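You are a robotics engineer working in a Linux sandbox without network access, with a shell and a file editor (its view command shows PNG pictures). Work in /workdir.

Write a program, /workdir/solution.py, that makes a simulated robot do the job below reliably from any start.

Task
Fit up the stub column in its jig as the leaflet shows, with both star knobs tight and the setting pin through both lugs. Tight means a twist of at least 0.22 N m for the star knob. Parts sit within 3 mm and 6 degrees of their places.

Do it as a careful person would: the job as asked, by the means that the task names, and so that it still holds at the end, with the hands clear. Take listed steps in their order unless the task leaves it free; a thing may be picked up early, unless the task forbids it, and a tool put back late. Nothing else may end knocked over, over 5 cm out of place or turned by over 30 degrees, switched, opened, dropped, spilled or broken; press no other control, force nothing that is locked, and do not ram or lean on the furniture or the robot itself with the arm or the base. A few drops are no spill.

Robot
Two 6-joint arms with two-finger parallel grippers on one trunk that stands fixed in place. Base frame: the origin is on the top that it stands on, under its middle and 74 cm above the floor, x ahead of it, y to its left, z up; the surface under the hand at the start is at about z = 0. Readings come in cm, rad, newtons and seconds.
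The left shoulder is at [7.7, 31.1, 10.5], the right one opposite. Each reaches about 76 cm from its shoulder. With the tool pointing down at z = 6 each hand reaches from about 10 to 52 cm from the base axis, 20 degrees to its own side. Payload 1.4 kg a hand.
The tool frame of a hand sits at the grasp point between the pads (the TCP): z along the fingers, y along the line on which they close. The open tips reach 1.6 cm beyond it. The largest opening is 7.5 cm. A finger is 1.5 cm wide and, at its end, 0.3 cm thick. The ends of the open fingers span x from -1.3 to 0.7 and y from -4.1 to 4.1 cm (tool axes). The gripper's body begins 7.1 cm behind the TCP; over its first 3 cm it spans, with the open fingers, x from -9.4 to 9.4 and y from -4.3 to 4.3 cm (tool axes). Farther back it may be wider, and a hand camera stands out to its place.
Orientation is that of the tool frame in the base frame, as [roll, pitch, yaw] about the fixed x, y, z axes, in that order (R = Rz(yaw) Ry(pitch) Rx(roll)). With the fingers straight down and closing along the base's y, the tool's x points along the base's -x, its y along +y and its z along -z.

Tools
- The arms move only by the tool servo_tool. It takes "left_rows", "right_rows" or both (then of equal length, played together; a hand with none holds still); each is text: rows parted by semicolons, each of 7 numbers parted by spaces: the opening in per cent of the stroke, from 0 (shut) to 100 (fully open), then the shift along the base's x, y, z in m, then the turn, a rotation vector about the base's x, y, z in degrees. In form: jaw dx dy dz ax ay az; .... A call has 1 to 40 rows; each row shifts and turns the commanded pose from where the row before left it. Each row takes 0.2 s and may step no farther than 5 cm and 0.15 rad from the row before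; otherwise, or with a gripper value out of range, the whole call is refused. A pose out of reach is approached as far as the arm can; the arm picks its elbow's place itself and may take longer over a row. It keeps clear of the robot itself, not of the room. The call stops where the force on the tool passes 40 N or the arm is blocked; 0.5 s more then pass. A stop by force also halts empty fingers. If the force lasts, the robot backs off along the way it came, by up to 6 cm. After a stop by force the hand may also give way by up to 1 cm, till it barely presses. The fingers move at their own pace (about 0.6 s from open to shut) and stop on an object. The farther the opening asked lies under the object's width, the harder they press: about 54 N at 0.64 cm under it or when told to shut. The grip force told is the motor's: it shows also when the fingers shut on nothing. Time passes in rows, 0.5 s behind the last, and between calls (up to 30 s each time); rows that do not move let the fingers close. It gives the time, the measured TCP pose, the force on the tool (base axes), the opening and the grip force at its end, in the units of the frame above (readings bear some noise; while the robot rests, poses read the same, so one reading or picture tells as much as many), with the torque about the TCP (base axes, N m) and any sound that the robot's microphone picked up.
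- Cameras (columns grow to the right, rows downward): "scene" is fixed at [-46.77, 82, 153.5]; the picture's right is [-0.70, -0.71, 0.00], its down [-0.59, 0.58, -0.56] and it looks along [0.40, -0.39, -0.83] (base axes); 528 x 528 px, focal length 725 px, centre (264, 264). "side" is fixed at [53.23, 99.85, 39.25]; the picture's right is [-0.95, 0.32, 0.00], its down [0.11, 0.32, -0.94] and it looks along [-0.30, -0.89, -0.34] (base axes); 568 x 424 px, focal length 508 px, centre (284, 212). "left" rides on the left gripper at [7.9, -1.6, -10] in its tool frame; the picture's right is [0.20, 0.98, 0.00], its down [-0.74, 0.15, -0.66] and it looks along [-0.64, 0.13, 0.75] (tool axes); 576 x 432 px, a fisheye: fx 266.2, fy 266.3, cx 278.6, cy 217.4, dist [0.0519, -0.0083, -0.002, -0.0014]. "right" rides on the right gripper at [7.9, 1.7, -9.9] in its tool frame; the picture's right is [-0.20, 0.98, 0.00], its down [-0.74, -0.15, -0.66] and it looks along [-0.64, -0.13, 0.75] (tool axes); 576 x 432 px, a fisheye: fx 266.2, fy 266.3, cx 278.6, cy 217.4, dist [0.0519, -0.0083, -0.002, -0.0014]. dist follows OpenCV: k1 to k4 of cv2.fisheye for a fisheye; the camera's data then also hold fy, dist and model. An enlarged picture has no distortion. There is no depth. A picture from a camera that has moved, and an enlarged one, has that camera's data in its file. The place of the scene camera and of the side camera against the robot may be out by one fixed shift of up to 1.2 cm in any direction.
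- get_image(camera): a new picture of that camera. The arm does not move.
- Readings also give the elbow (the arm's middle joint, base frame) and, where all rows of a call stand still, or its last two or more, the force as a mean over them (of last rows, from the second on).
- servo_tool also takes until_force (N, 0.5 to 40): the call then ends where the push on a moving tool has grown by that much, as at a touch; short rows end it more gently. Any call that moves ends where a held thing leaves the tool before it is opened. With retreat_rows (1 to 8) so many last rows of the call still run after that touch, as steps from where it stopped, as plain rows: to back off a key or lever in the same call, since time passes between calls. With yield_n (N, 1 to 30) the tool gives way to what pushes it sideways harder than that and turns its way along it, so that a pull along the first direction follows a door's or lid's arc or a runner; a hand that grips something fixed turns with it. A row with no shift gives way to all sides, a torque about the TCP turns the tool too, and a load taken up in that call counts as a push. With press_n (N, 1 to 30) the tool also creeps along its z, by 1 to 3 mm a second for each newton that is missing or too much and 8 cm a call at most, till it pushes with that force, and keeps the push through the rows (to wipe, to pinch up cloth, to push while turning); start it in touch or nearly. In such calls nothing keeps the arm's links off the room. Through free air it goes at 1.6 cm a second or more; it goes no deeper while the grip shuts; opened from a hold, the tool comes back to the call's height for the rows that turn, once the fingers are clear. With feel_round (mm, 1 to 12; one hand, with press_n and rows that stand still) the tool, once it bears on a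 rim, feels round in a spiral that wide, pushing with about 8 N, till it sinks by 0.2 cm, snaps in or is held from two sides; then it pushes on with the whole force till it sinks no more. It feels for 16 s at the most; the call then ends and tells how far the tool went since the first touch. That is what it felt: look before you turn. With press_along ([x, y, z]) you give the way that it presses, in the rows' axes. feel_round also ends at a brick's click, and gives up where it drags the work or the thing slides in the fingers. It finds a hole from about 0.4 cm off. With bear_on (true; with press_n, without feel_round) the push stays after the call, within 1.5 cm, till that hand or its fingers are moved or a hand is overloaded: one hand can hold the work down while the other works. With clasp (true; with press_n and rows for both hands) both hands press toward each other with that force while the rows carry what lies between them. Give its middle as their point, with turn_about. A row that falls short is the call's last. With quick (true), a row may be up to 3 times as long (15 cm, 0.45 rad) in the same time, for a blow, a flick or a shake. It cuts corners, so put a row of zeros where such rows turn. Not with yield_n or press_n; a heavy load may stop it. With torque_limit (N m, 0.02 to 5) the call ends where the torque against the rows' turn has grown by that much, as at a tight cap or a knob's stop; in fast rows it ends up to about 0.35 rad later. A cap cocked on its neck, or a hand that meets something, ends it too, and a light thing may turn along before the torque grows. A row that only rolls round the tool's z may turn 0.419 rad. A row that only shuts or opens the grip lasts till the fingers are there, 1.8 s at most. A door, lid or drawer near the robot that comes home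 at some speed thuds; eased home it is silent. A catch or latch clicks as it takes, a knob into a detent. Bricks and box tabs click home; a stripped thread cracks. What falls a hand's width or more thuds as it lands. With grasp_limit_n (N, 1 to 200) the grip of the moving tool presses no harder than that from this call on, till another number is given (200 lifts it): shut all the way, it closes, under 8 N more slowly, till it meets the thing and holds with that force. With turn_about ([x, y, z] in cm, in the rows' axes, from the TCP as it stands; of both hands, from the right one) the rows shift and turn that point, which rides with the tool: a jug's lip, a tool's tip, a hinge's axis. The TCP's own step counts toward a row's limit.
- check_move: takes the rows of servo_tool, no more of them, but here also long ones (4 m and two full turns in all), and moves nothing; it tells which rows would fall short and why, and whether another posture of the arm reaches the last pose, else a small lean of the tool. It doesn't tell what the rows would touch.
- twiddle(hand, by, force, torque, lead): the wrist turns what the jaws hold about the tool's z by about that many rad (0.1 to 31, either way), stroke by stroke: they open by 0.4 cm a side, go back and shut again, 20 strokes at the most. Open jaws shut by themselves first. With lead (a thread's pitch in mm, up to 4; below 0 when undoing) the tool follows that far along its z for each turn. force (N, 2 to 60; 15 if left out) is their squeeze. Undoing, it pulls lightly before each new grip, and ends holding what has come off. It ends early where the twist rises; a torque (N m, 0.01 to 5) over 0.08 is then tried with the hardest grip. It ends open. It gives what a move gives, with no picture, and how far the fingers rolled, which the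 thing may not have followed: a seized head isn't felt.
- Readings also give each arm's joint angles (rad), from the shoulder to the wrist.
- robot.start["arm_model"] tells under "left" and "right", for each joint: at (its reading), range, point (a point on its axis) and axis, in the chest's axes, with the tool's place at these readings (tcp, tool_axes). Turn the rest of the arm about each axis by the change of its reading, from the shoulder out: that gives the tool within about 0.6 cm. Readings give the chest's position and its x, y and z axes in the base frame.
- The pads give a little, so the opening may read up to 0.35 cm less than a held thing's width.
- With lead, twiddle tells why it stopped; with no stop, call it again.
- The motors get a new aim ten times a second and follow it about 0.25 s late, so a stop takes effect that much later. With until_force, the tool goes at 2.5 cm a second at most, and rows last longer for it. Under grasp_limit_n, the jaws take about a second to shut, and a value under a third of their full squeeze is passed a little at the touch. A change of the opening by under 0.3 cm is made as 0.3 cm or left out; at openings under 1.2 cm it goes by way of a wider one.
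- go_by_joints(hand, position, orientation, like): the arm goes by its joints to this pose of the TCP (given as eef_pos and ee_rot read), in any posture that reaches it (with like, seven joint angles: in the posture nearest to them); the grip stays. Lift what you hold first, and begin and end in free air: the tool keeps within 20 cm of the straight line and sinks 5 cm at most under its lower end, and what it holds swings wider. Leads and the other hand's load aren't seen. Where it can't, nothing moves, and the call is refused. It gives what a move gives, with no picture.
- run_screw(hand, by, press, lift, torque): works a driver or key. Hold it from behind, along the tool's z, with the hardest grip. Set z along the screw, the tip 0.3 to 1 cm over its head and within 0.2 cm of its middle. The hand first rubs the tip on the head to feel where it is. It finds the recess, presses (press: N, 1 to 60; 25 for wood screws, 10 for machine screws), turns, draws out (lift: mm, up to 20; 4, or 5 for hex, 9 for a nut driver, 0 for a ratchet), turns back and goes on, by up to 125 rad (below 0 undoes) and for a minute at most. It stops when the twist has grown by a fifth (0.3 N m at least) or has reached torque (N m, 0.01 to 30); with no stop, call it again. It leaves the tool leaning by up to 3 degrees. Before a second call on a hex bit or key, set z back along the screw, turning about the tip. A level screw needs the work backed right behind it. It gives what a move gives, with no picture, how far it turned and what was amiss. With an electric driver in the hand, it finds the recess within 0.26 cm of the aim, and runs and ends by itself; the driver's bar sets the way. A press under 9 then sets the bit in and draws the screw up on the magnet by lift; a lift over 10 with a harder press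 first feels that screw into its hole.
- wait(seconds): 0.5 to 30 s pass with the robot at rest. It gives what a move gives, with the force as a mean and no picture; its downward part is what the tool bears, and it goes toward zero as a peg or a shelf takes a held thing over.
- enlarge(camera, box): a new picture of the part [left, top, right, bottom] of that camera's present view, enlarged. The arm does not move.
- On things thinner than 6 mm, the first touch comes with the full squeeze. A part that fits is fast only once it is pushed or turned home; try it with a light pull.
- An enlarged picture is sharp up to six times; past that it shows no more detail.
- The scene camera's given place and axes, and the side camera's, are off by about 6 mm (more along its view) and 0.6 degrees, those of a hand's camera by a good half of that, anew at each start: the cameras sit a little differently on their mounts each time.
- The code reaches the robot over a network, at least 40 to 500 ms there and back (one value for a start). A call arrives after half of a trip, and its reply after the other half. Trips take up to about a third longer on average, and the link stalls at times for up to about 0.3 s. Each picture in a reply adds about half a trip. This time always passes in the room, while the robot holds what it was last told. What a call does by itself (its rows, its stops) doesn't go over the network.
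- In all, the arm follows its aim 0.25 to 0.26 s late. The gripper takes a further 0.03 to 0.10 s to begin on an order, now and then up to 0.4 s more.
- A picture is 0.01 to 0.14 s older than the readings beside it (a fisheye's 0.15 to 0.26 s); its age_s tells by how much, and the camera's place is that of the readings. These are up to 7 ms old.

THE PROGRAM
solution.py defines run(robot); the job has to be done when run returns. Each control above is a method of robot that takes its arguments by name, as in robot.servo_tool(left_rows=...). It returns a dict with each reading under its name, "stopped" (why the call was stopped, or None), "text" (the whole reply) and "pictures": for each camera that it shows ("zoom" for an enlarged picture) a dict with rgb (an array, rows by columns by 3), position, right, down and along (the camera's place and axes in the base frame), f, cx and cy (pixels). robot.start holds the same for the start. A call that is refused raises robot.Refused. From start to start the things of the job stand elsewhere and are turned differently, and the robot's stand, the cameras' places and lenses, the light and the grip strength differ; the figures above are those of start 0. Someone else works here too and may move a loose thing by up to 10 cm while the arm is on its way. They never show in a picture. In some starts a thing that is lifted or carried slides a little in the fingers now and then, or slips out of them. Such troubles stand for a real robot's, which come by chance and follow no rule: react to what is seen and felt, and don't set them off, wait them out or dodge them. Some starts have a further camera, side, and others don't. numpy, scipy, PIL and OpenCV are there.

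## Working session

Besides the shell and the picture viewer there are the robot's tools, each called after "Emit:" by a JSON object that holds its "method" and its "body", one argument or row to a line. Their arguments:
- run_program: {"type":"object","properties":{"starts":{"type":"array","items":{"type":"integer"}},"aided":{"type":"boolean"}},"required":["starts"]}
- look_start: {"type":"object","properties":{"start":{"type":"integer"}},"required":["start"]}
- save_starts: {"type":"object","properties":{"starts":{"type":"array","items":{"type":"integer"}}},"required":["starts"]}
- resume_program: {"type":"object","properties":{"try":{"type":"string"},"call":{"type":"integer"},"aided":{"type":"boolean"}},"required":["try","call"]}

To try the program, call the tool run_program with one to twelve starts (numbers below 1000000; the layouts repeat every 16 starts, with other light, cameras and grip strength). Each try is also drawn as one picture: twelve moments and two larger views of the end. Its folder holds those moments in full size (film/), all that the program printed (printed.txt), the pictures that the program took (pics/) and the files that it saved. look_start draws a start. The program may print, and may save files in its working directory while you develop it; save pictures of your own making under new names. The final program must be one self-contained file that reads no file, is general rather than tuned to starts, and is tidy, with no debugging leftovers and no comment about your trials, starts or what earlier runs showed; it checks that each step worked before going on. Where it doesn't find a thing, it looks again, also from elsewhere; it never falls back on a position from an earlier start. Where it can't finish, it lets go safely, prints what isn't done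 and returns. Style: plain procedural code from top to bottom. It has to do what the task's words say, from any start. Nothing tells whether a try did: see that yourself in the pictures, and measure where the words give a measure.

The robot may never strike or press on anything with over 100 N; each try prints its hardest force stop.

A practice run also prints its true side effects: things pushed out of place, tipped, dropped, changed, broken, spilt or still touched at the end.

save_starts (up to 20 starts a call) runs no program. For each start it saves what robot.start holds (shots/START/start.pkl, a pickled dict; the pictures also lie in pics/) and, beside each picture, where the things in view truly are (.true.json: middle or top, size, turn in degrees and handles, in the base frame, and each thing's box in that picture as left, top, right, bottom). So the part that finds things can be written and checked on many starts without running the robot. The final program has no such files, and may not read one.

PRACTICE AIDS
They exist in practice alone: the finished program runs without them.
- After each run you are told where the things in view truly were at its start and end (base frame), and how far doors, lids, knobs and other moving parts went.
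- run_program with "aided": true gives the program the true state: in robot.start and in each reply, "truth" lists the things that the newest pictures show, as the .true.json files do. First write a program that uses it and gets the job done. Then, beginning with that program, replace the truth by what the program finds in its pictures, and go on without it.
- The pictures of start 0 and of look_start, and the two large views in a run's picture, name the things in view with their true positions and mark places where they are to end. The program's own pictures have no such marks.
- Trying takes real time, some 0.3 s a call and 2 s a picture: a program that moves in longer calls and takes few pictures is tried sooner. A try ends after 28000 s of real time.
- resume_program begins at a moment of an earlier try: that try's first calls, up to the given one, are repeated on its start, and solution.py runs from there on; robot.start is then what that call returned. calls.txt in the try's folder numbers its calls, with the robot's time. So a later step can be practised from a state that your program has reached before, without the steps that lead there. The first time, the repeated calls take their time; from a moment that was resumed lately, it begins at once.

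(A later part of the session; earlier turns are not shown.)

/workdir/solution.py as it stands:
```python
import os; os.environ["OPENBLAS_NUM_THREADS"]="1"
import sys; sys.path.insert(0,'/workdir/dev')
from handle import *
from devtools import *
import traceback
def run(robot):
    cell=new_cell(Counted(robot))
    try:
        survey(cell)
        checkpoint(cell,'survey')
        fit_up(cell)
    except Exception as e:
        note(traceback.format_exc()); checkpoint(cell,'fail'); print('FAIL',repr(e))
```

```bash
cd /workdir && sed -n 1561,2080p final.py
```

```text
def second_try(scene, views, name, root, judged):
    """Searches afresh for one node of a fit; gives the scene that shows the judged node better."""
    second = {key: dict(n) for key, n in scene.items()}
    second[name].update(root=root, u=np.zeros(6))
    if len(views) > 1 and second[name]['parent'] not in SIDE:
        search(second, name, *views[0])
        fit(second, views[:1], (3, 2))
        second[name].update(at=local(second[name]), root=root / 3, u=np.zeros(6))
    search(second, name, *views[-1], blurs=(12, 7, 4, 2) if len(views) > 1 else (6, 4, 2, 1), count=1000)
    second[name].update(at=local(second[name]), root=root, u=np.zeros(6))
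    fit(second, views, (6, 4, 2), 6)
    return better(scene, second, judged)


def follow_slide(scene, views, name):
    """Tries a held thing farther and farther down between the fingers; gives the scene that shows it best."""
    down, best = -unit(placed(scene, scene[name]['parent'])[2, :3] * (1, 0, 1)), scene
    for far in np.arange(0.25, 3.3, 0.3):
        second, at = {key: dict(n) for key, n in scene.items()}, pose(far * down) @ local(scene[name])
        second[name].update(at=at, root=in_own_frame(at, 2 * GRIPPED), u=np.zeros(6))
        fit(second, views[:1], (4,))
        fit(second, views, (8, 4, 2), 6)
        best = better(best, second, name)
    return best


def levelled(M, before):
    """The pose M of a thing that has only slid and turned on the bench since it stood as before."""
    return flat(*M[:2, 3], before[2, 3], yaw_of(M @ inverse(before))) @ pose(rotation=before[:3, :3])


def surroundings(cell, hand, anchor, unsure):
    """The nodes that a look fits: what the hand holds and what stands with the anchor. Other things near by only hide."""
    things, near = cell['things'], {}
    for name in things:
        top = lineage(things, name)[-1]
        if name == anchor == other(hand):
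            near[name] = dict(things[name], mesh=fingers_mesh(cell['now'][name + '_grip_width']))
        elif top in (hand, anchor) and name != hand:
            near[name] = dict(things[name], at=things[name]['at'] if top == hand or name in unsure else home_of(things[name]), root=None)
        elif top not in SIDE and np.linalg.norm(things[top]['at'][:2, 3] - things[hand]['at'][:2, 3]) < 22:
            near[name] = dict(things[name], root=None, traced=False)
    return near


def look(cell, hand, focus, points=None, unsure=None, rough=False):
    """Fits the hand, its load and what stands with the focus to new pictures; gives the share of the focus's edges
    that were found, or None where it is out of sight. An enlarged picture is added round the points, if there are any."""
    views = [(wide_picture(cell, hand), 'camera')]
    things, arm, tool, unsure = cell['things'], cell[hand], tool_now(cell, hand), unsure or {}
    anchor = lineage(things, focus)[-1]
    near = surroundings(cell, hand, anchor, unsure)
    held = [name for name in near if near[name]['parent'] == hand]
    scene = scene_of(cell, hand, tool, cell['now'][hand + '_grip_width'], near, doubt(0.3, 0.3, 0.3, 0.7, 0.7, 0.7))
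    if anchor in (*SIDE, 'jig'):
        lost, wide = hand, doubt(0.7, 0.7, 0.5, 1, 1, 1.5)
    else:
        lost, wide = anchor, doubt(1, 1, 0.5, yaw={'knob': 15, 'holder': 2, 'rest': 2}.get(kind_of(anchor), 5))
        scene[lost]['root'] = LOOSE
    if rough and anchor != hand:
        scene[lost]['root'] = wide
        search(scene, lost, *views[0])
    fit(scene, views, (7, 4))
    for name in near:
        if near[name]['traced'] and near[name]['parent']:
            loosen(scene[name], in_own_frame(near[name]['at'], GRIPPED) if name in held else unsure.get(name, SEATED))
    fit(scene, views, (3, 2))
    if points is not None:
        points = apply(placed(scene, focus) @ inverse(placed(things, focus)), points)
        views.append((close_picture(cell, hand, apply(inverse(placed(scene, 'camera')), points)), 'camera'))
        fit(scene, views, (9, 5, 3, 2), 6)
    judged = focus if focus not in unsure or focus == anchor else near[focus]['parent']
    if anchor != hand and scene[judged]['expected'] > 40 and share(scene[judged]) < 0.55:
        scene = second_try(scene, views, lost, wide, judged)
    if points is not None and focus == anchor == 'post':
        turn_tabs(things, scene, views[1][0])
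    for name, root in unsure.items():
        if name != anchor and name in near and scene[name]['expected'] > 40 and share(scene[name]) < 0.66:
            scene = second_try(scene, views, name, root, name)
    for name in held:
        if rough and anchor == hand:
            scene = follow_slide(scene, views, name)
        if scene[name]['expected'] > 40 and share(scene[name]) < 0.62:
            scene = second_try(scene, views, name, in_own_frame(near[name]['at'], SLIPPED), name)
    cell['shares'] = {name: share(scene[name]) for name in near}
    found = {name: local(scene[name]) for name in near if cell['shares'][name] > 0.38}
    if any(name not in held for name in found):
        found[anchor] = levelled(local(scene[anchor]), things[anchor]['at'])
        things[hand]['at'] = found[anchor] @ inverse(local(scene[anchor])) @ placed(scene, hand)
        arm['drift'] = np.eye(4)
        arm['drift'] = from_twist(step_between(tool_now(cell, hand), things[hand]['at']))
    for name, at in found.items():
        things[name]['at'] = at
        if name in held and np.linalg.norm(np.linalg.solve(GRIPPED, to_twist(at @ inverse(home_of(things[name]))))) > 4:
            things[name]['home'] = at
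    return share(scene[focus]) if scene[focus]['expected'] > 25 else None


def still_held(cell, name):
    thing = cell['things'][name]
    return thing['parent'] in SIDE and abs(cell['now'][thing['parent'] + '_grip_width'] - thing['grip']['width']) < 0.35


def look_at_load(cell, name):
    """Sees how a thing lies in the fingers, where it may have slid down."""
    things = cell['things']
    hand, corners = things[name]['parent'], corners_of(things, name)
    found = look(cell, hand, name, np.vstack([corners, corners - (0, 0, 2)]), rough=True)
    if not still_held(cell, name) or found is not None and found < 0.38:
        raise Trouble(f'the {name} is not in the fingers')


def inspect(cell, name, unsure=None):
    """Goes to look at a thing from near by and from one of its broad sides; gives the share of its edges that were found."""
    sides = np.array([(0, a * 0.7, 0.7) for a in BOTH]) @ turn('z', yaw_of(placed(cell['things'], name)))[:3, :3].T
    hand = view(cell, corners_of(cell['things'], name).mean(0), 28 if cell['unseen'] else 21, sides=None if name in ('post', *LOADS) else sides)
    if hand is None:
        return 0.0
    look(cell, hand, lineage(cell['things'], name)[-1], rough=True)
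    return look(cell, hand, name, corners_of(cell['things'], name), unsure or {name: UNSEATED}) or 0.0


# ---------------------------------------------------------------- the first look round

def locate(cell, name, views):
    """Enters a thing among the known ones if the views show it, and a close look at a small one bears that out;
    tells whether they do."""
    found = []
    for M, score in candidates(cell, views, kind_of(name), 3):
        if score > 0.22:
            M, edges = confirm(cell, views, name, M)
            found += [(score * edges, M)] if edges > max(0.4, 0.15 / score) else []
    for _, M in sorted(found, key=lambda entry: -entry[0]):
        cell['things'].update(group(cell, name, M))
        if name == 'leaflet':
            del cell['unseen'][1:]
        if name in ('leaflet', *LOADS) or inspect(cell, name) > 0.4:
            return True
        del cell['things'][name]
    return False


def survey(cell):
    """Calibrates both arms on the jig and finds every thing on the bench."""
    for hand in SIDE:
        glide(cell, hand, shift(-2, 0, 5) @ tool_now(cell, hand) @ turn('y', -12), 2)
        park(cell, hand)
    for spots in ([(32, 14), (32, -4)], [(40, 30), (40, -25)], [(22, 0), (22, 10)]):
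        for hand, spot in zip(SIDE, spots):
            view(cell, (*spot, 0), 36, [hand])
            calibrate_mount(cell, hand)
        cell['bench'] = bench_top(cell)
        jig, score = candidates(cell, cell['views'], 'jig', 1)[0]
        if score > 0.55:
            break
    else:
        raise Trouble('the jig was not found')
    for hand, spots in zip(SIDE, ([(24, 48), (46, 52), (62, 40)], [(24, -14), (46, -22), (34, -42)])):
        for roll, distance in ((1.4, 30), (0.0, 26), (-1.2, 30), (0.0, 38)):
            view(cell, jig[:3, 3] + (0, 4 * SIDE[hand], 2), distance, [hand], roll * SIDE[hand])
        for spot in spots:
            view(cell, (*spot, 0), 36, [hand])
        calibrate_mount(cell, hand)
    jig, counts = calibrate_joints(cell, jig)
    if min(counts.values()) < 2:
        raise Trouble('the arms could not be calibrated on the jig')
    cell['things'].update(group(cell, 'jig', jig))
    missing = ['rest', 'holder', 'leaflet', 'post', 'strap 1', 'strap 2', 'knob 1', 'knob 2']
    for spots in ([], [(30, 70), (50, 0)], [(12, 50), (12, -8)], [(50, 25), (58, -35)], [(15, 18), (15, -50)], [(60, 65), (35, 5)]):
        for hand, spot in zip(SIDE, spots):
            view(cell, (*spot, 0), 33, [hand])
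        cell['bench'] = bench_top(cell)
        missing = [name for name in missing if not locate(cell, name, cell['views'])]
        if not missing:
            cell.update(unseen=[], views=[])
            return
    raise Trouble('not found: ' + ', '.join(missing))


# ---------------------------------------------------------------- finding a lost thing

COLOURS = {'post': 'red', 'knob': 'red', 'pin': 'brass'}


def look_round(cell, target, distance, sides=None):
    """Looks at a point; gives a scene of all known things, fitted to what the hand sees, or None if no hand can."""
    cell['views'].clear()
    hand, things = view(cell, target, distance, sides=sides), cell['things']
    if hand is None:
        return None
    known = {name: dict(n, root=None if n['parent'] or name == 'jig' else LOOSE / 2)
             for name, n in things.items() if lineage(things, name)[-1] not in SIDE}
    scene = scene_of(cell, hand, tool_now(cell, hand), cell['now'][hand + '_grip_width'], known, doubt(0.4, 0.4, 0.3, 0.7, 0.7, 0.7))
    fit(scene, [(cell['views'][-1]['picture'], 'camera')], (7, 4, 3, 2))
    return scene


def strange(cell, scene, picture, kind, width):
    """A picture of the newest view with only those edges that border on a kind's colour and that nothing known accounts for."""
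    seen, eye, (height, breadth) = cell['views'][-1], placed(scene, 'camera'), picture['rgb'].shape[:2]
    maps = colour_maps(cell, seen)
    mask = cv2.dilate((maps[COLOURS.get(kind, 'steel')] > 0.3).astype(np.uint8), np.ones((7, 7))) * cv2.erode(maps['clear'].astype(np.uint8), np.ones((5, 5)))
    for frame, half in STAND + arm_blocks(cell, other(seen['hand']), joints_now(cell, other(seen['hand']))) + [block(0, 0, 1, 43, 0, 31, placed(scene, 'leaflet') @ inverse(BOARD))]:
        points = apply(inverse(eye) @ frame, np.array(list(itertools.product(np.linspace(-1, 1, 5), repeat=3))) * (half + 0.5))
        if (points[:, 2] > 3).sum() > 3:
            cv2.fillConvexPoly(mask, cv2.convexHull(project(seen['picture'], points[points[:, 2] > 3]).astype(np.int32)), 0)
    rays = sight(picture, np.stack(np.meshgrid(np.arange(breadth), np.arange(height)), -1))
    mask = cv2.remap(mask.astype(np.float32), project(seen['picture'], rays).astype(np.float32), None, cv2.INTER_LINEAR)
    known = np.ones_like(mask)
    columns, rows = outline(scene, picture, 'camera', 2)['pixels'].astype(int).T
    known[rows, columns] = 0
    mask = (mask * cv2.erode(known, np.ones((width, width))))[..., None]
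    return {key: picture[key] for key in picture if key != 'maps'} | {'gradients': {blur: [g * mask for g in gradients(picture, blur)] for blur in (0.8, 1.4)}}


def strange_spots(cell, scene, kind, size, near):
    """The places on the bench round which the newest view has the most edges that may be those of a lost thing."""
    picture = cell['views'][-1]['picture']
    gx, gy = gradients(strange(cell, scene, picture, kind, 7), 0.8)
    rows, columns = np.nonzero((gx * gx + gy * gy).sum(2) > 0.6)
    points = on_level(picture, placed(scene, 'camera'), np.c_[columns, rows], 1.2)
    borders = GROUND[:, 0, 1] - CELL / 2, GROUND[0, :, 0] - CELL / 2
    density = np.pad(np.histogram2d(points[:, 1], points[:, 0], borders)[0], (0, 1)).clip(0, 8) * cv2.erode(cell['bench'], np.ones((19, 19)))
    density = cv2.GaussianBlur(density, (0, 0), size / 4 / CELL) / (1 + (np.linalg.norm(GROUND - near[:2], axis=2) / 20) ** 2)
    spots = []
    while len(spots) < 3 and density.max() > 0.04:
        spots.append(np.r_[GROUND[np.unravel_index(density.argmax(), density.shape)], 1.2])
        density[np.linalg.norm(GROUND - spots[-1][:2], axis=2) < 0.5 * size + 2] = 0
    return spots


def guesses(kind, picture, eye, spot):
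    """Slides the outlines of a thing, lying in many ways, over an enlarged picture of a spot; gives the poses that meet most edges."""
    small = {'rgb': picture['rgb'][::3, ::3], **{key: picture[key] / 3 for key in ('f', 'cx', 'cy')}}
    maps = np.array([cv2.resize(m, None, fx=1 / 3, fy=1 / 3, interpolation=cv2.INTER_AREA) for m in edge_maps(picture, 5)])
    corners, rng, found = MESH[kind]['edges'][:, 0], np.random.default_rng(0), []
    scale = apply(inverse(eye), spot)[2] / small['f']
    half = 2 * int(2 / scale)
    windows = np.lib.stride_tricks.sliding_window_view(np.pad(maps, ((0, 0), (half, half), (half, half))), (2 * half + 1,) * 2, (1, 2))
    for count in range(6000):
        axis, tilt = rng.uniform(0, 360), max(rng.uniform(-50, 50), 0)
        M = turn('zxz', (axis, tilt, rng.uniform(0, 360))) @ RESTING[kind][count % len(RESTING[kind])]
        low, high = apply(M, corners).min(0), apply(M, corners).max(0)
        M = pose((*spot[:2] - (low + high)[:2] / 2, (spot[2] if spot[2] > 9 else rng.choice((0, 2.2))) - low[2])) @ M
        points, ways, _ = edge_points(small, MESH[kind], inverse(eye) @ M, 4)
        pixels, ahead = (project(small, apply(inverse(eye) @ M, P)) for P in (points, points + 0.01 * ways))
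        bins = np.round(np.arctan2(*((ahead - pixels) * (1, -1)).T) / (np.pi / 8)).astype(int) % 8
        sums = windows[bins, pixels[:, 1].astype(int), pixels[:, 0].astype(int), ::2, ::2].sum(0, dtype=np.int32)
        row, column = np.unravel_index(sums.argmax(), sums.shape)
        aside = eye[:3, :2] @ (2 * np.array([column, row]) - half) * scale
        found.append((sums.max() / 255 - 0.18 * len(pixels), pose(aside) @ M))
    chosen = []
    for _, M in sorted(found, key=lambda entry: -entry[0])[:300]:
        if len(chosen) < 10 and all(np.abs(apply(M, corners) - apply(before, corners)).max() > 1.2 for before in chosen):
            chosen.append(M)
    return chosen


def fit_stray(kind, M, sights, standing):
    """Fits a guess, made in the first of some sights, to all of them; each is a picture and its camera's pose.
    The standing things may hide a part of it. Gives its node."""
    frame = pose(apply(M, middle_of(kind)), sights[0][1][:3, :3])
    scene = {k: node(None, eye, root=doubt(0.12, 0.12) if len(sights) > 1 else None) for k, (_, eye) in enumerate(sights)}
    scene |= {'frame': node(None, frame, root=doubt(0.2, 0.2, 0.8, 6, 6, 2.5)), kind: node('frame', inverse(frame) @ M, MESH[kind])}
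    views = [(picture, k) for k, (picture, _) in enumerate(sights)]
    search(scene, 'frame', *views[-1], blurs=(7, 4, 2.5), count=400)
    if len(sights) > 1:
        search(scene, 0, *views[0], blurs=(7, 4), count=100)
    fit(scene, views, (7, 5, 3))
    scene |= standing
    fit(scene, views, (2,))
    return dict(scene[kind], at=placed(scene, kind))


def lying_at(cell, kind, M):
    """Corrects a seen pose by what is known of it: a thing that is nearly level is level, and it rests on something.
    Gives None for a pose in mid-air."""
    middle = middle_of(kind)
    for rest in RESTING[kind]:
        if (M @ inverse(rest))[2, 2] > 0.998 or kind == 'pin' and abs(M[2, 0]) < 0.06:
            level = turn('z', yaw_of(M @ inverse(rest))) @ rest
            M = pose(apply(M, middle) - apply(level, middle)) @ level
    points, blocks = skin(kind, M), obstacles(dict(cell, unseen=[]))
    heights = np.arange(1.3, -1.6, -0.04)
    touches = np.array([min(P[:, 2].min(), *(gaps_to(frame, half, P).min() for frame, half in blocks)) < 0.02
                        for P in points + heights[:, None, None] * (0, 0, 1)])
    landings = heights[1:][touches[1:] & ~touches[:-1]]
    if len(landings):
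        return shift(z=min(landings, key=abs)) @ M
    return M if touches.any() else None


def recognise(cell, name, spot, size):
    """Looks closely at a spot from above and then from aside; enters the thing among the known ones if two views
    agree that it lies there and a third bears them out, and tells whether they do."""
    kind, sides, before = kind_of(name), None, []
    for count in range(3):
        scene = look_round(cell, spot, 18 + size, sides)
        if scene is None:
            return False
        rim = np.vstack([np.c_[circle(*spot[:2], size / 2 + 2), np.full(20, z)] for z in (0.5, 3)])
        picture = close_picture(cell, cell['views'][-1]['hand'], apply(inverse(placed(scene, 'camera')), rim))
        fit(scene, [(cell['views'][-1]['picture'], 'camera'), (picture, 'camera')], (5, 3, 2))
        newest = strange(cell, scene, picture, kind, 9), placed(scene, 'camera')
        standing = {'known ' + key: node(None, placed(scene, key), scene[key]['mesh'], traced=False) for key in cell['things'] if key in scene and key not in SIDE}
        fits = sorted((fit_stray(kind, M, [newest], standing) for M in guesses(kind, *newest, spot)), key=merit, reverse=True)[:4]
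        pairs = [fit_stray(kind, n['at'], sights, standing) for earlier, made in before
                 for sights, nodes in (([earlier, newest], made), ([newest, earlier], fits)) for n in nodes]
        best = max(pairs or fits, key=merit)
        M = lying_at(cell, kind, best['at'])
        if share(best) > 0.5 - 0.04 * count and pairs and M is not None:
            cell['things'][name] = dict(node(None, M, MESH[kind]), perched=skin(kind, M)[:, 2].min() > 0.5)
            if inspect(cell, name) > 0.4:
                return True
            del cell['things'][name]
        if max(share(n) for n in fits + [best]) < 0.35:
            return False
        before, spot = [(newest, fits)], apply(best['at'], middle_of(kind)).clip((0, -99, 0), (99, 99, 14))
        heading = np.degrees(np.arctan2(*best['at'][1::-1, 1]))
        sides = np.array([apply(turn('yz', (40, heading + a)), (0, 0, 1)) for a in range(0, 360, 30) if count or abs(wrap(a, 180)) < 31])
        sides = sides[sides @ unit(newest[1][:3, 3] - spot) < 0.85]
    return False


def hunt(cell, name, lost_at):
    """Searches the bench for a thing, outward from where it was lost. A pin that hangs in a lug is a part of the column."""
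    things = cell['things']
    things.pop(name, None)
    size = np.linalg.norm(np.sort(np.ptp(MESH[kind_of(name)]['edges'][:, 0], axis=0))[1:])
    tops = [frame[2, 3] + half[2] for frame, half in obstacles(cell) if gaps_to(frame, half, np.r_[lost_at[:2], frame[2, 3]]) < 1]
    tried, spots = [], [np.r_[lost_at[:2], top] for top in tops if 9 < top < lost_at[2]][-1:]
    cell['unseen'] = [block(*lost_at[:2], 30, 30, 0, 9 if name == 'post' else 6)]
    for dx, dy in ((0, 0), (-8, 0), (4, 15), (4, -15), (14, 0), (-12, 20), (-12, -20), (0, 35), (0, -35), (20, 25), (20, -25), (0, 0)):
        scene = look_round(cell, (lost_at[0] + dx, lost_at[1] + dy, 0), 30)
        if scene:
            spots += strange_spots(cell, scene, kind_of(name), size, lost_at + (dx, dy, 0))
        while spots:
            spot = spots.pop(0)
            if sum(np.linalg.norm(spot - before) < 3 for before in tried) < 2:
                tried.append(spot)
                if recognise(cell, name, spot, size):
                    cell['unseen'] = []
                    if name == 'pin' and things[name]['at'][2, 3] > 13.5:
                        put(things, name, 'head', inverse(placed(things, 'head')) @ things[name]['at'])
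                    return
    raise Trouble(f'the {name} was not found')


def find_tray(cell, tray):
    """Finds a tray that has been moved, with what it bears."""
    things = cell['things']
    x, y, _ = things[tray]['at'][:3, 3]
    for part in [part for part in things if tray in lineage(things, part)]:
        del things[part]
    cell.update(unseen=[block(x, y, 30, 30, 0, 9)], views=[])
    for dx, dy in ((0, 0), (-10, 0), (5, 14), (5, -14), (14, 0), (-12, 18), (-12, -18)):
        if view(cell, (x + dx, y + dy, 0), 32) and locate(cell, tray, cell['views']):
            cell['unseen'] = []
            return
    raise Trouble(f'the {tray} was not found')


def seek(cell, name, places):
    """Finds a thing that is not in a hand: at one of these stations, on a tray that has been moved, or anywhere round about."""
    things = cell['things']
    lost_at = corners_of(things, name).mean(0)
    for place in places:
        put(things, name, place['parent'], home_of(place), place['parent'])
        if np.linalg.norm(corners_of(things, name).mean(0) - lost_at) < 9:
            if inspect(cell, name) > 0.47:
                put(things, name, place['parent'], things[name]['at'], place['parent'])
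                return
            if place['parent'] in LOADS and inspect(cell, place['parent'], {name: UNSEATED}) < 0.35:
                find_tray(cell, place['parent'])
                if name in things and inspect(cell, name) > 0.47:
                    return
    hunt(cell, name, lost_at)


# ---------------------------------------------------------------- picking up

def hover(cell, hand, tools):
    """Goes through free air to the first of these poses that the arm takes with ease, or else to the last."""
    balls, blocks = load_balls(cell, hand), obstacles(cell, hand)
    choices = [joints_for(cell[hand], tool) for tool in tools]
    easy = (q for q in choices if leeway(cell[hand], q) > 0.05 and clearance(cell, hand, q, balls, blocks)[0] > 0.9)
    travel(cell, hand, next(easy, choices[-1]))


def reach_for(cell, name, hand, g, way, unsure=None, place=None):
    """Brings the open fingers round a thing, or round the place where it should be, by sight."""
    things = cell['things']
    place = place or things[name]

    def tool(out):
        return where(cell, place) @ way['alike'] @ g['tool'] @ out

    def seen(rough):
        found = look(cell, hand, name, corners_of(things, name), unsure, rough)
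        if found is not None and found < 0.38:
            raise Trouble(f'the {name} is not where it was')

    if place['parent'] != other(hand):
        park(cell, other(hand))
    cell[hand]['jaw'] = g['opening']
    hover(cell, hand, [shift(z=more) @ tool(way['exit']) for more in (2.5, 1.2, 0)])
    seen(True)
    if miss(cell, hand, tool(way['exit']))[1] > 25 or not ways_at(cell, name, place, {0: (hand, dict(g, slack=0.15))}, [way['alike']]):
        raise Trouble(f'the {name} cannot be taken that way')
    for out, within in ((way['exit'], 0.2), (np.eye(4), 0.12)):
        for tries in range(4):
            far, turned = miss(cell, hand, tool(out))
            if far < within * (1 + tries / 2) and turned < 1.5 + tries / 2:
                break
            if far > 2 and tries > 1 or turned > 25:
                raise Trouble(f'the {hand} hand does not get to the {name}')
            settle(cell, hand, tool(out), within)
            seen(False)
        else:
            if miss(cell, hand, tool(out))[0] > 0.5:
                raise Trouble(f'the {hand} hand does not get to the {name}')


def grasp(cell, name, hand, g, way):
    """Shuts the fingers on a thing and sees how it lies between them."""
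    things = cell['things']
    width = open_to(cell, hand, 0)
    if abs(width - g['width']) > 0.3:
        raise Trouble(f'the {name} was not gripped')
    things[name].update(at=things[name]['at'] @ way['alike'], home=None, grip=g)
    look(cell, hand, name, corners_of(things, name), {name: doubt(0.05, 0.1, 0.02, 1, 0.5, 1.5)})
    off = to_twist(inverse(things[hand]['at']) @ placed(things, name) @ g['tool'])
    put(things, name, hand, from_twist(off * (1, 0, 1, 0, 1, 0)) @ inverse(g['tool']))


def pick(cell, name, plan):
    """Takes a thing by the planned grip and lifts it clear."""
    things, hand, g = cell['things'], plan['hand'], plan['grip']
    place = dict(things[name])
    reach_for(cell, name, hand, g, plan['from'])
    grasp(cell, name, hand, g, plan['from'])
    clear = lifted(kind_of(name), place, placed(things, name), 0.5)
    if name != 'pin' or place['parent'] != 'head':
        rise(cell, hand, 1.2, 5)
    for _ in range(3):
        settle(cell, hand, clear @ inverse(things[name]['at']), 0.5, tries=2)
        look_at_load(cell, name)
        if placed(things, name)[2, 3] > clear[2, 3] - 0.6:
            break


def hand_over(cell, name, goal):
    """Passes a held thing to the other hand, which takes it by a grip that suits the goal."""
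    giver, held = present_hold(cell, name)
    q, g, way = choose_meeting(cell, name, goal)
    travel(cell, giver, q)
    look_at_load(cell, name)
    reach_for(cell, name, other(giver), g, way)
    grasp(cell, name, other(giver), g, way)
    open_to(cell, giver, held['opening'])
    glide(cell, giver, tool_now(cell, giver) @ shift(z=-APART), 0.7)
    park(cell, giver)
    look_at_load(cell, name)


# ---------------------------------------------------------------- setting down
# For each kind: how far over its place it first meets something, how it is tilted to go in, and what is looked at.
# A gusset can only be tilted away from the post, so its aim is shifted from attempt to attempt instead.

MEETS = {'sole': 1.7, 'strap': 2.0, 'knob': 1.05, 'post': 0.6, 'gusset': 0.56, 'head': 0.6, 'lug': 0.56}
TILTS = {'post': (0.0, 2.5, 2.5, 1.5, 1.5), 'gusset': (-0.56, 0.9, 0.3, 4, 3), 'head': (0.0, 2.5, 1.0, 3, 2), 'lug': (-0.56, 1.1, 0.3, 4, 3)}
OFF_POST = (0, 0.12, 0.24, 0.34, -0.06, 0.2)
SIGHT = {'sole': (5.5, 5.5, 2.5), 'strap': (3.5, 1.5, 3), 'knob': (2.2, 2.2, 3.5), 'post': (5, 5, 3), 'gusset': (3, 2.5, 4),
         'head': (4.7, 2.8, 1.5), 'lug': (3, 2.5, 4), 'pin': (2.8, 2.5, 2)}


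def goal_of(cell, plan):
    return where(cell, plan['place']) @ plan['to']['alike']


def off_goal(cell, name, plan):
    """The twist from the planned pose to the held thing."""
    return to_twist(inverse(goal_of(cell, plan)) @ placed(cell['things'], name))


def holding_at(cell, name, plan, M):
    """The tool pose that holds the thing at M from its planned pose."""
    return goal_of(cell, plan) @ M @ inverse(cell['things'][name]['at'])


def look_at_place(cell, name, plan, rough=False):
    """Looks at the held thing and at the place that it goes to."""
    if not still_held(cell, name):
        raise Trouble(f'the {name} slipped out')
    x, y, z = SIGHT[kind_of(name)]
    points = apply(goal_of(cell, plan), list(itertools.product((-x, x), (-y, y), (-0.5, z))))
    if name == 'pin':
        points = np.vstack([points, corners_of(cell['things'], name)])
    base = plan['place']['parent']
    for afresh in (rough, True):
        found = look(cell, plan['hand'], base or name, None if rough and base else points, rough=afresh)
        if found is None or found > 0.3:
            return
    raise Trouble(f'the {base or name} was not seen')


def carry(cell, name, plan):
    """Takes the held thing through free air to just short of its place; where the post will hide it, it is looked at first."""
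    M, back = goal_of(cell, plan), inverse(cell['things'][name]['at'])
    park(cell, other(plan['hand']))
    if kind_of(name) == 'gusset' and plan['place']['parent'] == 'sole' and back[0, 0] < 0:
        hover(cell, plan['hand'], [M @ shift(1.5, y, z) @ back for z in (6.5, 5) for y in (6, -6, 4.5, -4.5)] + [lifted('gusset', plan['place'], M) @ back])
        look_at_load(cell, name)
        back = inverse(cell['things'][name]['at'])
    hover(cell, plan['hand'], [lifted(kind_of(name), plan['place'], M, more) @ back for more in (2, 1, 0)])
    look_at_place(cell, name, plan, rough=True)
    look_at_load(cell, name)
    ways = ways_at(cell, name, plan['place'], {0: present_hold(cell, name)}, [plan['to']['alike']])
```

```bash
cd /workdir && sed -n 2081,2595p final.py
```

```text
    if not ways:
        raise Trouble(f'the {name} has shifted too far in the fingers')
    plan['to'] = ways[0]


def line_up(cell, name, plan, M, within, point=(0, 0, 0)):
    """Brings the held thing, by sight, to M from its planned pose."""
    hand, things = plan['hand'], cell['things']
    for _ in range(4):
        settle(cell, hand, holding_at(cell, name, plan, M), 0.7 * within, apply(things[name]['at'], point))
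        look_at_place(cell, name, plan)
        far, turned = miss(cell, hand, holding_at(cell, name, plan, M), apply(things[name]['at'], point))
        if far < within and turned < 0.9:
            return
        if far > 1.2:
            break
    if far > within + 0.45:
        raise Trouble(f'something holds the {name} up')


def tilted(key, level):
    return shift(*key[:3]) @ shift(z=level) @ turn('xy', key[3:]) @ shift(z=-level)


def lead(cell, name, plan, keys, level=0.0):
    """Leads the held thing through poses, each x, y, z, roll and pitch about a point at that level."""
    keys = np.array(keys, float)
    path = np.vstack([np.linspace(a, b, 4 + int(2 * np.abs(b - a)[:3].max()), endpoint=False) for a, b in zip(keys, keys[1:])] + [keys[-1]])
    return sweep(cell, plan['hand'], [holding_at(cell, name, plan, tilted(key, level)) for key in path])


def seat(cell, name, plan, attempt):
    """One try at setting the held thing into its place. A close fit goes in tilted: its lowest corner is set
    inside the hole and drawn into the hole's corner, and the thing is righted as it sinks."""
    kind, hand = kind_of(name), plan['hand']
    meets = MEETS[kind]
    if kind in TILTS:
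        level, length, width, roll, pitch = TILTS[kind]
        a, b = 1 if kind == 'gusset' else (-1) ** (attempt // 2), (-1) ** attempt
        x, y, dip = -0.1 * a, -0.13 * b, length * sine(pitch) + width * sine(roll)
        keys = [(x, y, meets + dip + 0.25, -roll * b, pitch * a), (x, y, meets + dip - 0.3, -roll * b, pitch * a),
                (0.45 * a, 0.5 * b, meets + dip - 0.5, -roll * b, pitch * a), (0.05 * a, 0.05 * b, -0.3, 0, 0)]
        keys = keys + np.outer((1, 1, 1.6, 1.6), (OFF_POST[attempt] * (kind == 'gusset'), 0, 0, 0, 0))
    else:
        level, keys = 0.0, [(0, 0, meets + 0.3, 0, 0), (0, 0, -0.3, 0, 0)]
    if attempt:
        look_at_load(cell, name)
    line_up(cell, name, plan, tilted(keys[0], level), 0.12, (0, 0, level))
    lead(cell, name, plan, keys, level)
    depth = 0.3
    if off_goal(cell, name, plan)[2] > 0.15:
        depth = 0.7
        stir = [(0.35 * a, 0.35 * b, -0.6, b, -a) for a, b in ((1, 0), (0, 1), (-1, 0), (0, -1))]
        lead(cell, name, plan, [(0, 0, -0.3, 0, 0)] + stir + [(0, 0, -0.7, 0, 0)], level)
    look_at_place(cell, name, plan)
    seated = off_goal(cell, name, plan)[2] < 0.5 * min(meets, 0.8)
    rise(cell, hand, depth - 0.15 if seated else depth + meets + 0.5)
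    return seated


def lower(cell, hand, most):
    """Lowers a hand by small steps till something stops it; tells whether something did."""
    heights = [tool_now(cell, hand)[2, 3]]
    rise(cell, hand, -0.3)
    for _ in np.arange(0, most, 0.3):
        rise(cell, hand, -0.3)
        heights.append(tool_now(cell, hand)[2, 3])
        if len(heights) > 3 and heights[-3] - heights[-1] < 0.2:
            rise(cell, hand, 0.25)
            return True
    return False


def drag(cell, name, plan):
    """Presses the shut fingertips on a thing, draws it along and finds it again."""
    hand = plan['hand']
    reach_for(cell, name, hand, plan['grip'], plan['from'])
    lower(cell, hand, 2)
    rise(cell, hand, -0.7)
    glide(cell, hand, pose(plan['drag']) @ tool_now(cell, hand), 0.5)
    rise(cell, hand, 4.5, 6)
    hunt(cell, name, corners_of(cell['things'], name).mean(0) + plan['drag'])


def stand(cell, name, plan):
    """Sets the held thing on the bare bench."""
    line_up(cell, name, plan, shift(z=2 if name == 'sole' else 1.2), 0.25)
    if not lower(cell, plan['hand'], 4):
        raise Trouble(f'the {name} did not meet the bench')


def let_go(cell, name, plan, short=np.eye(4)):
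    """Opens the fingers, draws them away and makes sure that the thing is seen in its place."""
    things, hand, place = cell['things'], plan['hand'], plan['place']
    at = place['at'] @ plan['to']['alike'] @ short
    away = placed(things, place['parent']) @ at @ inverse(things[name]['at']) @ plan['to']['exit']
    at = at @ inverse(plan['to']['alike'])
    open_to(cell, hand, plan['grip']['opening'])
    put(things, name, place['parent'], at, place['parent'] and 'strokes' not in place)
    glide(cell, hand, away, 0.7)
    slack = np.inf if not place['parent'] else 2.5 if 'strokes' in place or name == 'pin' else 1
    found = look(cell, hand, name, corners_of(things, name), {name: UNSEATED}, rough=not place['parent'])
    for again in (True, False):
        off = to_twist(inverse(at) @ things[name]['at'])
        if (found or 0) > 0.45 and np.linalg.norm(off / (0.35, 0.35, 0.25, 0.07, 0.07, 0.07)) < slack:
            return
        if again:
            found = inspect(cell, name)
    raise Trouble(f'the {name} is not in its place')


# ---------------------------------------------------------------- the knobs

ON_STUD = doubt(0.03, 0.03, 0.15, 0.3, 0.3, 6)


def twist(cell, hand, axis, degrees, **options):
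    """Turns the tool clockwise, as seen from above, about an upright axis through this point."""
    tool, about = tool_now(cell, hand), pose(axis)
    return sweep(cell, hand, [about @ turn('z', -a) @ inverse(about) @ tool for a in degrees * eased(int(abs(degrees) / 5) + 3)], **options)


def start_thread(cell, name, plan):
    """Sets the knob on its stud and turns it under a light push until a pull no longer lifts it."""
    hand, axis, stroke = plan['hand'], goal_of(cell, plan)[:3, 3], plan['to']['stroke']
    for _ in range(6):
        line_up(cell, name, plan, shift(z=MEETS['knob'] + 0.3), 0.1)
        rise(cell, hand, -1.1)
        twist(cell, hand, axis, stroke)
        low = tool_now(cell, hand)[2, 3]
        rise(cell, hand, 1.5)
        if tool_now(cell, hand)[2, 3] - low < 0.27 and off_goal(cell, name, plan)[2] < 1.2:
            rise(cell, hand, -0.8)
            plan['to']['alike'] = plan['to']['alike'] @ turn('z', -stroke)
            return
        rise(cell, hand, 0.8)
        twist(cell, hand, axis, -stroke)
    raise Trouble(f'the {name} did not take its thread')


def tighten(cell, hand, axis):
    """Turns on by small steps until the twist is about twice the one asked; tells whether it got there."""
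    for _ in range(8):
        twist(cell, hand, axis, 3)
        if cell['now'][hand + '_moment'][2] > 0.52:
            twist(cell, hand, axis, -1.5)
            return True
    return False


def run_down(cell, name, goal, hand, g, way):
    """Runs a knob down its stud stroke by stroke and tightens it."""
    things, start = cell['things'], where(cell, goal) @ way['alike']
    axis, g = start[:3, 3], dict(g, opening=STROKE)

    def new_grip():
        """Takes the knob's first pair of hollows after the stroke's start; gives how far after it they lie."""
        knob = placed(things, name)
        late = (yaw_of(start) - yaw_of(knob) + 12) % 60 - 12
        put(things, name, 'jig', inverse(placed(things, 'jig')) @ flat(*axis[:2], knob[2, 3], yaw_of(start) - late), False)
        return max(late, 0)

    late = new_grip()
    reach_for(cell, name, hand, g, dict(way, alike=np.eye(4)), {name: ON_STUD})
    for _ in range(50):
        height = placed(things, name)[2, 3] - axis[2]
        open_to(cell, hand, 0)
        attach(things, name, hand)
        stopped = twist(cell, hand, axis, way['stroke'] - late, torque_limit=0.3)
        tight = stopped and height < 0.3 and tighten(cell, hand, axis)
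        away, yaw = tool_now(cell, hand) @ way['exit'], yaw_of(placed(things, name))
        late = new_grip()
        open_to(cell, hand, STROKE)
        if tight:
            glide(cell, hand, away)
            return
        twist(cell, hand, axis, wrap(yaw - yaw_of(placed(things, name)) + 90) - 90)
        settle(cell, hand, placed(things, name) @ g['tool'], 0.3)
        if (look(cell, hand, name, unsure={name: ON_STUD}, rough=True) or 0) < 0.35:
            raise Trouble(f'the {name} is not seen on its stud')
        settle(cell, hand, placed(things, name) @ g['tool'], 0.15)
    raise Trouble(f'the {name} does not come tight')


def screw_down(cell, name, goal):
    """Tightens a knob that sits on its thread, with the hand that does it best."""
    holds = holds_of(GRIPS['knob'])
    ways = ways_at(cell, name, dict(goal, strokes=(180, 120, 60)), holds)
    for k in 2 * sorted(ways, key=lambda k: ways[k]['cost'])[:2]:
        try:
            run_down(cell, name, goal, *holds[k], ways[k])
            return
        except Trouble:
            back_off(cell, holds[k][0])
            attach(cell['things'], name, 'jig')
    raise Trouble(f'the {name} is not tight')


# ---------------------------------------------------------------- the pin

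ENTERED = -1.9
LUGS = ('lug 1', 'lug 2')
ASKEW = {'pin': doubt(0.5, 0.06, 0.06, 0, 1.5, 1.5), **{lug: doubt(0.04, 0.04, 0.05, 7, 0.5, 1) for lug in LUGS}}
PINCHES = [grip('lug', (0, 0, 3.55 + toe(a)), 0, a, 0.6, 0.9, abs(a - 20) / 30) for a in (-15, 0, 15, 30, 42, 52, 60, 68)]
PUSHES = [grip('pin', (-5.6, side * (0.7 * sine(a) - 0.3), -1.7), 90 * side, a, 0, 0, abs(a - 20) / 30)
          for a in (-15, 0, 15, 30, 42, 52, 60, 68) for side in BOTH]


def thread_pin(cell, name, plan):
    """Leads the pin through the near lug and just into the far one; farther on, a lifted lug could lock on it.
    Its tip goes on only while it is seen before the hole. In the hole it is kept rather low, and steered only gently."""
    things, hand, tip = cell['things'], plan['hand'], (4.5, 0, 0)

    def state():
        """The pin's twist from its place, the near hole's middle, and how far beyond and beside that the tip is."""
        off = off_goal(cell, name, plan)
        hole = min((apply(inverse(goal_of(cell, plan)) @ placed(things, lug), (0, 0, 2.6)) for lug in LUGS), key=lambda point: point[0])
        error = apply(from_twist(off), tip) - hole
        return off, hole, error[0], np.linalg.norm(error[1:])

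    line_up(cell, name, plan, shift(-7.3, *state()[1][1:]), 0.15, tip)
    for _ in range(22):
        off, hole, depth, astray = state()
        if depth > 0.05 and astray < 0.3:
            break
        step = 0.3 if astray < 0.2 or depth < -0.95 else min(-0.6 - depth, 0)
        settle(cell, hand, holding_at(cell, name, plan, shift(off[0] + step, *hole[1:])), 0.1, apply(things[name]['at'], tip), 4)
        look_at_place(cell, name, plan)
    else:
        raise Trouble('the pin does not find the hole')
    for reach in [*np.linspace(off[0], ENTERED, 9)[1:], ENTERED]:
        aim = np.r_[reach, hole[1:] - 0.1 * plan['to']['alike'][2, 1:3], 0, 0, 0]
        limit = np.array([9, 0.06, 0.06, 0.007, 0.007, 0.007])
        glide(cell, hand, holding_at(cell, name, plan, from_twist(off + np.clip(aim - off, -limit, limit))), 0.3)
        look_at_place(cell, name, plan)
        off, hole, depth, astray = state()
        if reach - off[0] > 0.55 or np.linalg.norm(off[1:3] - hole[1:]) > 0.45:
            break
        if off[0] > ENTERED - 0.2:
            return
    glide(cell, hand, pose(-(depth + 1.2) * goal_of(cell, plan)[:3, 0]) @ tool_now(cell, hand), 0.3)
    raise Trouble('the pin does not go straight through the lugs')


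def touch(cell, name, place, grips, alikes):
    """Brings the fingers of the handier free hand to a thing in the column, by one of these grips."""
    holds = {k: hold for k, hold in holds_of(grips).items() if hold[0] != cell['things']['pin']['parent']}
    ways = ways_at(cell, name, place, holds, alikes)
    if not ways:
        raise Trouble(f'no hand gets to the {name}')
    k = min(ways, key=lambda k: ways[k]['cost'])
    reach_for(cell, name, *holds[k], ways[k], ASKEW, place)
    return *holds[k], ways[k]


def right_lug(cell, name):
    """Stands a leaning lug up between the fingers, without gripping it; one that leans far is only brought part of the way."""
    at = cell['things'][name]['at']
    upright, top = GOALS['lug'][int(at[1, 3] > 0)]['at'], 4.4 * at[1, 2]
    hand, g, way = touch(cell, name, station('head', shift(y=top - np.clip(top, -0.8, 0.8)) @ upright), PINCHES, ALIKE['lug'])
    open_to(cell, hand, 0.9)
    open_to(cell, hand, g['opening'])
    put(cell['things'], name, 'head', upright)
    glide(cell, hand, tool_now(cell, hand) @ way['exit'], 0.7)


def push_pin(cell):
    """Slides the pin toward the middle with the side of the shut fingers. The strokes are short and rising,
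    as the lugs lock on a pin whose end is pressed down."""
    things, pin = cell['things'], cell['things']['pin']
    middle = GOALS['pin'][0]['at'] @ turn('z', 180 * (pin['at'][1, 3] > 0))
    short, slack = abs(pin['at'][1, 3]), 0.9
    hand, g, way = touch(cell, 'pin', station('head', middle @ shift(-short), endwise=1), PUSHES, [np.eye(4)])

    def fingers(x, z):
        return placed(things, 'head') @ middle @ shift(x, 0, z) @ g['tool']

    for _ in range(5):
        step = min(short, 0.8)
        glide(cell, hand, fingers(step - short + slack, 1.1), 0.45)
        glide(cell, hand, fingers(-short - 0.2, 1.1), 0.45)
        put(things, 'pin', 'head', middle @ shift(0.8 * step - short))
        look(cell, hand, 'pin', corners_of(things, 'pin'), ASKEW)
        gain = short + apply(inverse(middle), pin['at'][:3, 3])[0]
        short, slack = short - gain, min(slack + 0.7 * np.clip(step - gain, -0.3, 0.3), 1.15)
        put(things, 'pin', 'head', middle @ shift(-short))
        if short < 0.12 or max(leans_of(things).values()) > 3.5:
            break
        glide(cell, hand, fingers(-short, 0), 0.45)
        settle(cell, hand, fingers(-short, 0), 0.2, tries=3)
    glide(cell, hand, tool_now(cell, hand) @ way['exit'], 0.7)


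def leans_of(things):
    return {lug: abs(np.degrees(things[lug]['at'][1, 2])) for lug in LUGS}


def upset(cell):
    """Tells whether a lug or the pin has come out of its place. If so, it is found again and its step is no longer done;
    a pin that is still held, or still in a lug, is laid aside."""
    things = cell['things']

    def stays(name):
        return any(inspect(cell, name, {name: ASKEW.get(name, UNSEATED)}) > 0.4 for _ in range(3))

    lost = {name: corners_of(things, name).mean(0) for name in (*LUGS, 'pin') if name in cell['done'] and not stays(name)}
    tipped = [lug for lug, lean in leans_of(things).items() if lean > 14 and 'pin' not in cell['done']]
    if not lost and not tipped:
        return False
    for name in (*lost, *tipped, 'pin'):
        cell['done'].pop(name, None)
    for name in tipped:
        put(things, name, 'head', things[name]['at'])
    if not stays('head'):
        del cell['done']['head']
        raise Trouble('the head has come off its tabs')
    for name in lost:
        del things[name]
    for name in lost:
        hunt(cell, name, lost[name])
    if things['pin']['parent'] == 'head':
        pick(cell, 'pin', next_move(cell, 'pin', GOALS['pin'][0], None, False))
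    if things['pin']['parent'] in SIDE:
        set_aside(cell, 'pin')
        seek(cell, 'pin', [dict(things['pin'])])
    return True


def lugs_ready(cell):
    """Tells whether both lugs are in their slots, and stands up any that leans before the pin is in."""
    things = cell['things']
    for _ in range(4):
        if upset(cell):
            return False
        leans = leans_of(things)
        if max(leans.values()) < 3.5 or things['pin']['parent'] == 'head':
            break
        with contextlib.suppress(Trouble):
            right_lug(cell, max(leans, key=leans.get))
    return True


def true_up(cell):
    """Sees to it that both lugs stand upright and that the pin is in the middle; tells whether all three are still in the column."""
    things = cell['things']
    for attempt in range(14):
        found = min(inspect(cell, 'pin', ASKEW), *(cell['shares'].get(lug, 0) for lug in LUGS))
        leans = leans_of(things)
        if (found < 0.45 or attempt % 4 == 3) and upset(cell):
            return False
        if found < 0.45:
            continue
        try:
            if max(leans.values()) > 3.5:
                right_lug(cell, max(leans, key=leans.get))
            elif abs(things['pin']['at'][1, 3]) > 0.16:
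                push_pin(cell)
            else:
                return True
        except Trouble:
            for hand in SIDE:
                glide(cell, hand, shift(z=2.5) @ tool_now(cell, hand) @ shift(z=-2.5))
    raise Trouble('the pin is not seen in the middle of two upright lugs')


# ---------------------------------------------------------------- the job

def back_off(cell, hand):
    """Opens a hand and draws it up and back."""
    open_to(cell, hand, cell[hand]['jaw'] or cell['now'][hand + '_grip_width'] + 1.5)
    glide(cell, hand, shift(z=2.5) @ tool_now(cell, hand) @ shift(z=-2.5))


def set_aside(cell, name):
    """Takes whatever is in the fingers to the bare bench, within good reach, lowers it till it is borne and lets it go."""
    things, hand = cell['things'], cell['things'][name]['parent']
    tool, foot = tool_now(cell, hand), cell[hand]['foot'][:2]
    spots = bare_spots(cell, name, 7, foot + 42 * unit(tool[:2, 3] - foot))
    with contextlib.suppress(Trouble):
        hover(cell, hand, [flat(*spot, 13, yaw) @ pose(rotation=tool[:3, :3]) for spot in spots for yaw in (0, -20, 20, -40, 40)] + [tool])
    lower(cell, hand, 30)
    kind, M = kind_of(name), placed(things, name)
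    put(things, name, None, lying_at(cell, kind, shift(z=-skin(kind, M)[:, 2].min()) @ M), False)
    back_off(cell, hand)


def fetch(cell, name, plan):
    """Takes a far thing by its top, however it is turned, sets it down nearer and finds it again."""
    things, hand = cell['things'], plan['hand']
    reach_for(cell, name, hand, plan['grip'], plan['from'])
    if open_to(cell, hand, 0) < 4.5:
        raise Trouble(f'the {name} was not gripped')
    things[name]['grip'] = plan['grip']
    attach(things, name, hand)
    rise(cell, hand, 4, 10)
    set_aside(cell, name)
    hunt(cell, name, corners_of(things, name).mean(0))


def recover(cell, name, plan, source):
    """Gets the hands clear after a mishap, and finds the thing again unless it is still well in the fingers."""
    things, failure = cell['things'], (name, plan['hand'], plan['grip']['lean'])
    cell['failures'].append(failure)
    holder, places = things[name]['parent'], [source]
    if holder not in SIDE:
        places = [dict(things[name])]
    elif cell['now'][holder + '_grip_width'] < 0.25:
        put(things, name, None, placed(things, name), False)
    elif 'place' in plan and np.linalg.norm(off_goal(cell, name, plan)[:3]) < 8:
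        glide(cell, holder, lifted(kind_of(name), plan['place'], goal_of(cell, plan), 0.5) @ inverse(things[name]['at']), 0.7)
    for hand in SIDE:
        if hand != things[name]['parent'] and np.linalg.norm(tool_now(cell, hand)[:3, 3] - placed(things, name)[:3, 3]) < 16:
            back_off(cell, hand)
    if things[name]['parent'] in SIDE and (not still_held(cell, name) or cell['failures'].count(failure) % 3 == 0):
        set_aside(cell, name)
        places = [dict(things[name])]
    if things[name]['parent'] not in SIDE:
        seek(cell, name, places)


def deliver(cell, name, plan):
    """Carries a held thing to the planned station and leaves it there."""
    place = plan['place']
    carry(cell, name, plan)
    if place['parent'] is None:
        stand(cell, name, plan)
    elif 'strokes' in place:
        start_thread(cell, name, plan)
    elif name == 'pin':
        thread_pin(cell, name, plan)
    elif not any(seat(cell, name, plan, attempt) for attempt in range(len(OFF_POST))):
        raise Trouble(f'the {name} did not go into its place')
    let_go(cell, name, plan, shift(ENTERED * (name == 'pin'), 0, 0.95 * ('strokes' in place)))


def bring(cell, name, goal, stops):
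    """Gets a thing to its goal from wherever it is, and begins afresh after a mishap.
    Gives False where the mishap has undone an earlier step."""
    source, misses = dict(cell['things'][name]), 0
    for _ in range(16):
        plan, misses = next_move(cell, name, goal, stops, misses == 3), misses % 3
        if cell['things'][name]['parent'] not in SIDE:
            source = dict(cell['things'][name])
        try:
            if 'drag' in plan:
                drag(cell, name, plan)
            elif 'fetch' in plan:
                fetch(cell, name, plan)
            elif cell['things'][name]['parent'] not in SIDE:
                misses += 1
                pick(cell, name, plan)
                misses = 0
                if name == 'pin' and source['parent'] == 'head' and not lugs_ready(cell):
                    return False
            if 'place' in plan:
                deliver(cell, name, plan)
            elif cell['things'][name]['parent'] in SIDE:
                hand_over(cell, name, goal)
            if plan.get('place') is goal:
                return True
        except Trouble:
            if name not in cell['things']:
                raise
            recover(cell, name, plan, source)
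            if name == 'pin' and not lugs_ready(cell):
                return False
    raise Trouble(f'the {name} could not be brought to its place')


def steps_left(cell):
    """The kinds of part that are not all fitted, in the leaflet's order, each with its empty places."""
    left = {kind: [goal for k, goal in enumerate(goals) if (kind, k) not in cell['done'].values()] for kind, goals in GOALS.items()}
    return {kind: goals for kind, goals in left.items() if goals}


def fit_up(cell):
    """Does the leaflet's steps in their order; among like parts, the hardest place comes first."""
    for _ in range(24):
        kind, goals = next(iter(steps_left(cell).items()))
        if kind == 'post':
            seek(cell, 'post', [dict(cell['things']['post'])])
        if kind == 'pin' and not lugs_ready(cell):
            continue
        names = [name for name in cell['things'] if kind_of(name) == kind and name not in cell['done']]
        costs = [{name: choose(cell, name, goal).get('cost', np.inf) for name in names} for goal in goals]
        k = int(np.argmax([min(cost.values()) for cost in costs]))
        goal, costs = goals.pop(k), costs[k]
        stops = goals if kind == 'gusset' else []
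        if min(costs.values()) > 9:
            costs = {name: choose(cell, name, goal, stops).get('cost', np.inf) for name in names}
        name = min(costs, key=costs.get)
        if not bring(cell, name, goal, stops):
            continue
        if kind == 'knob':
            screw_down(cell, name, goal)
        cell['done'][name] = kind, [g is goal for g in GOALS[kind]].index(True)
        if kind == 'pin' and true_up(cell):
            return
    raise Trouble('parts keep coming out of their places')


def run(robot):
    cell = new_cell(robot)
    try:
        survey(cell)
        fit_up(cell)
        print('The column is fitted up, with both knobs tight and the pin through both lugs.')
    except (Trouble, ValueError, KeyError) as trouble:
        print(f"Stopped, as {trouble}. Not done: {', '.join(steps_left(cell) or ['centring the pin'])}.")
        for name in [name for name, thing in cell['things'].items() if thing['parent'] in SIDE]:
            set_aside(cell, name)
    for hand in SIDE:
        with contextlib.suppress(Trouble):
            park(cell, hand)
```

```bash
cd /workdir && cp final.py solution.py && md5sum solution.py
```

```text
7d1a10879bc11a0c5c6bd98b84961c39  solution.py
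```

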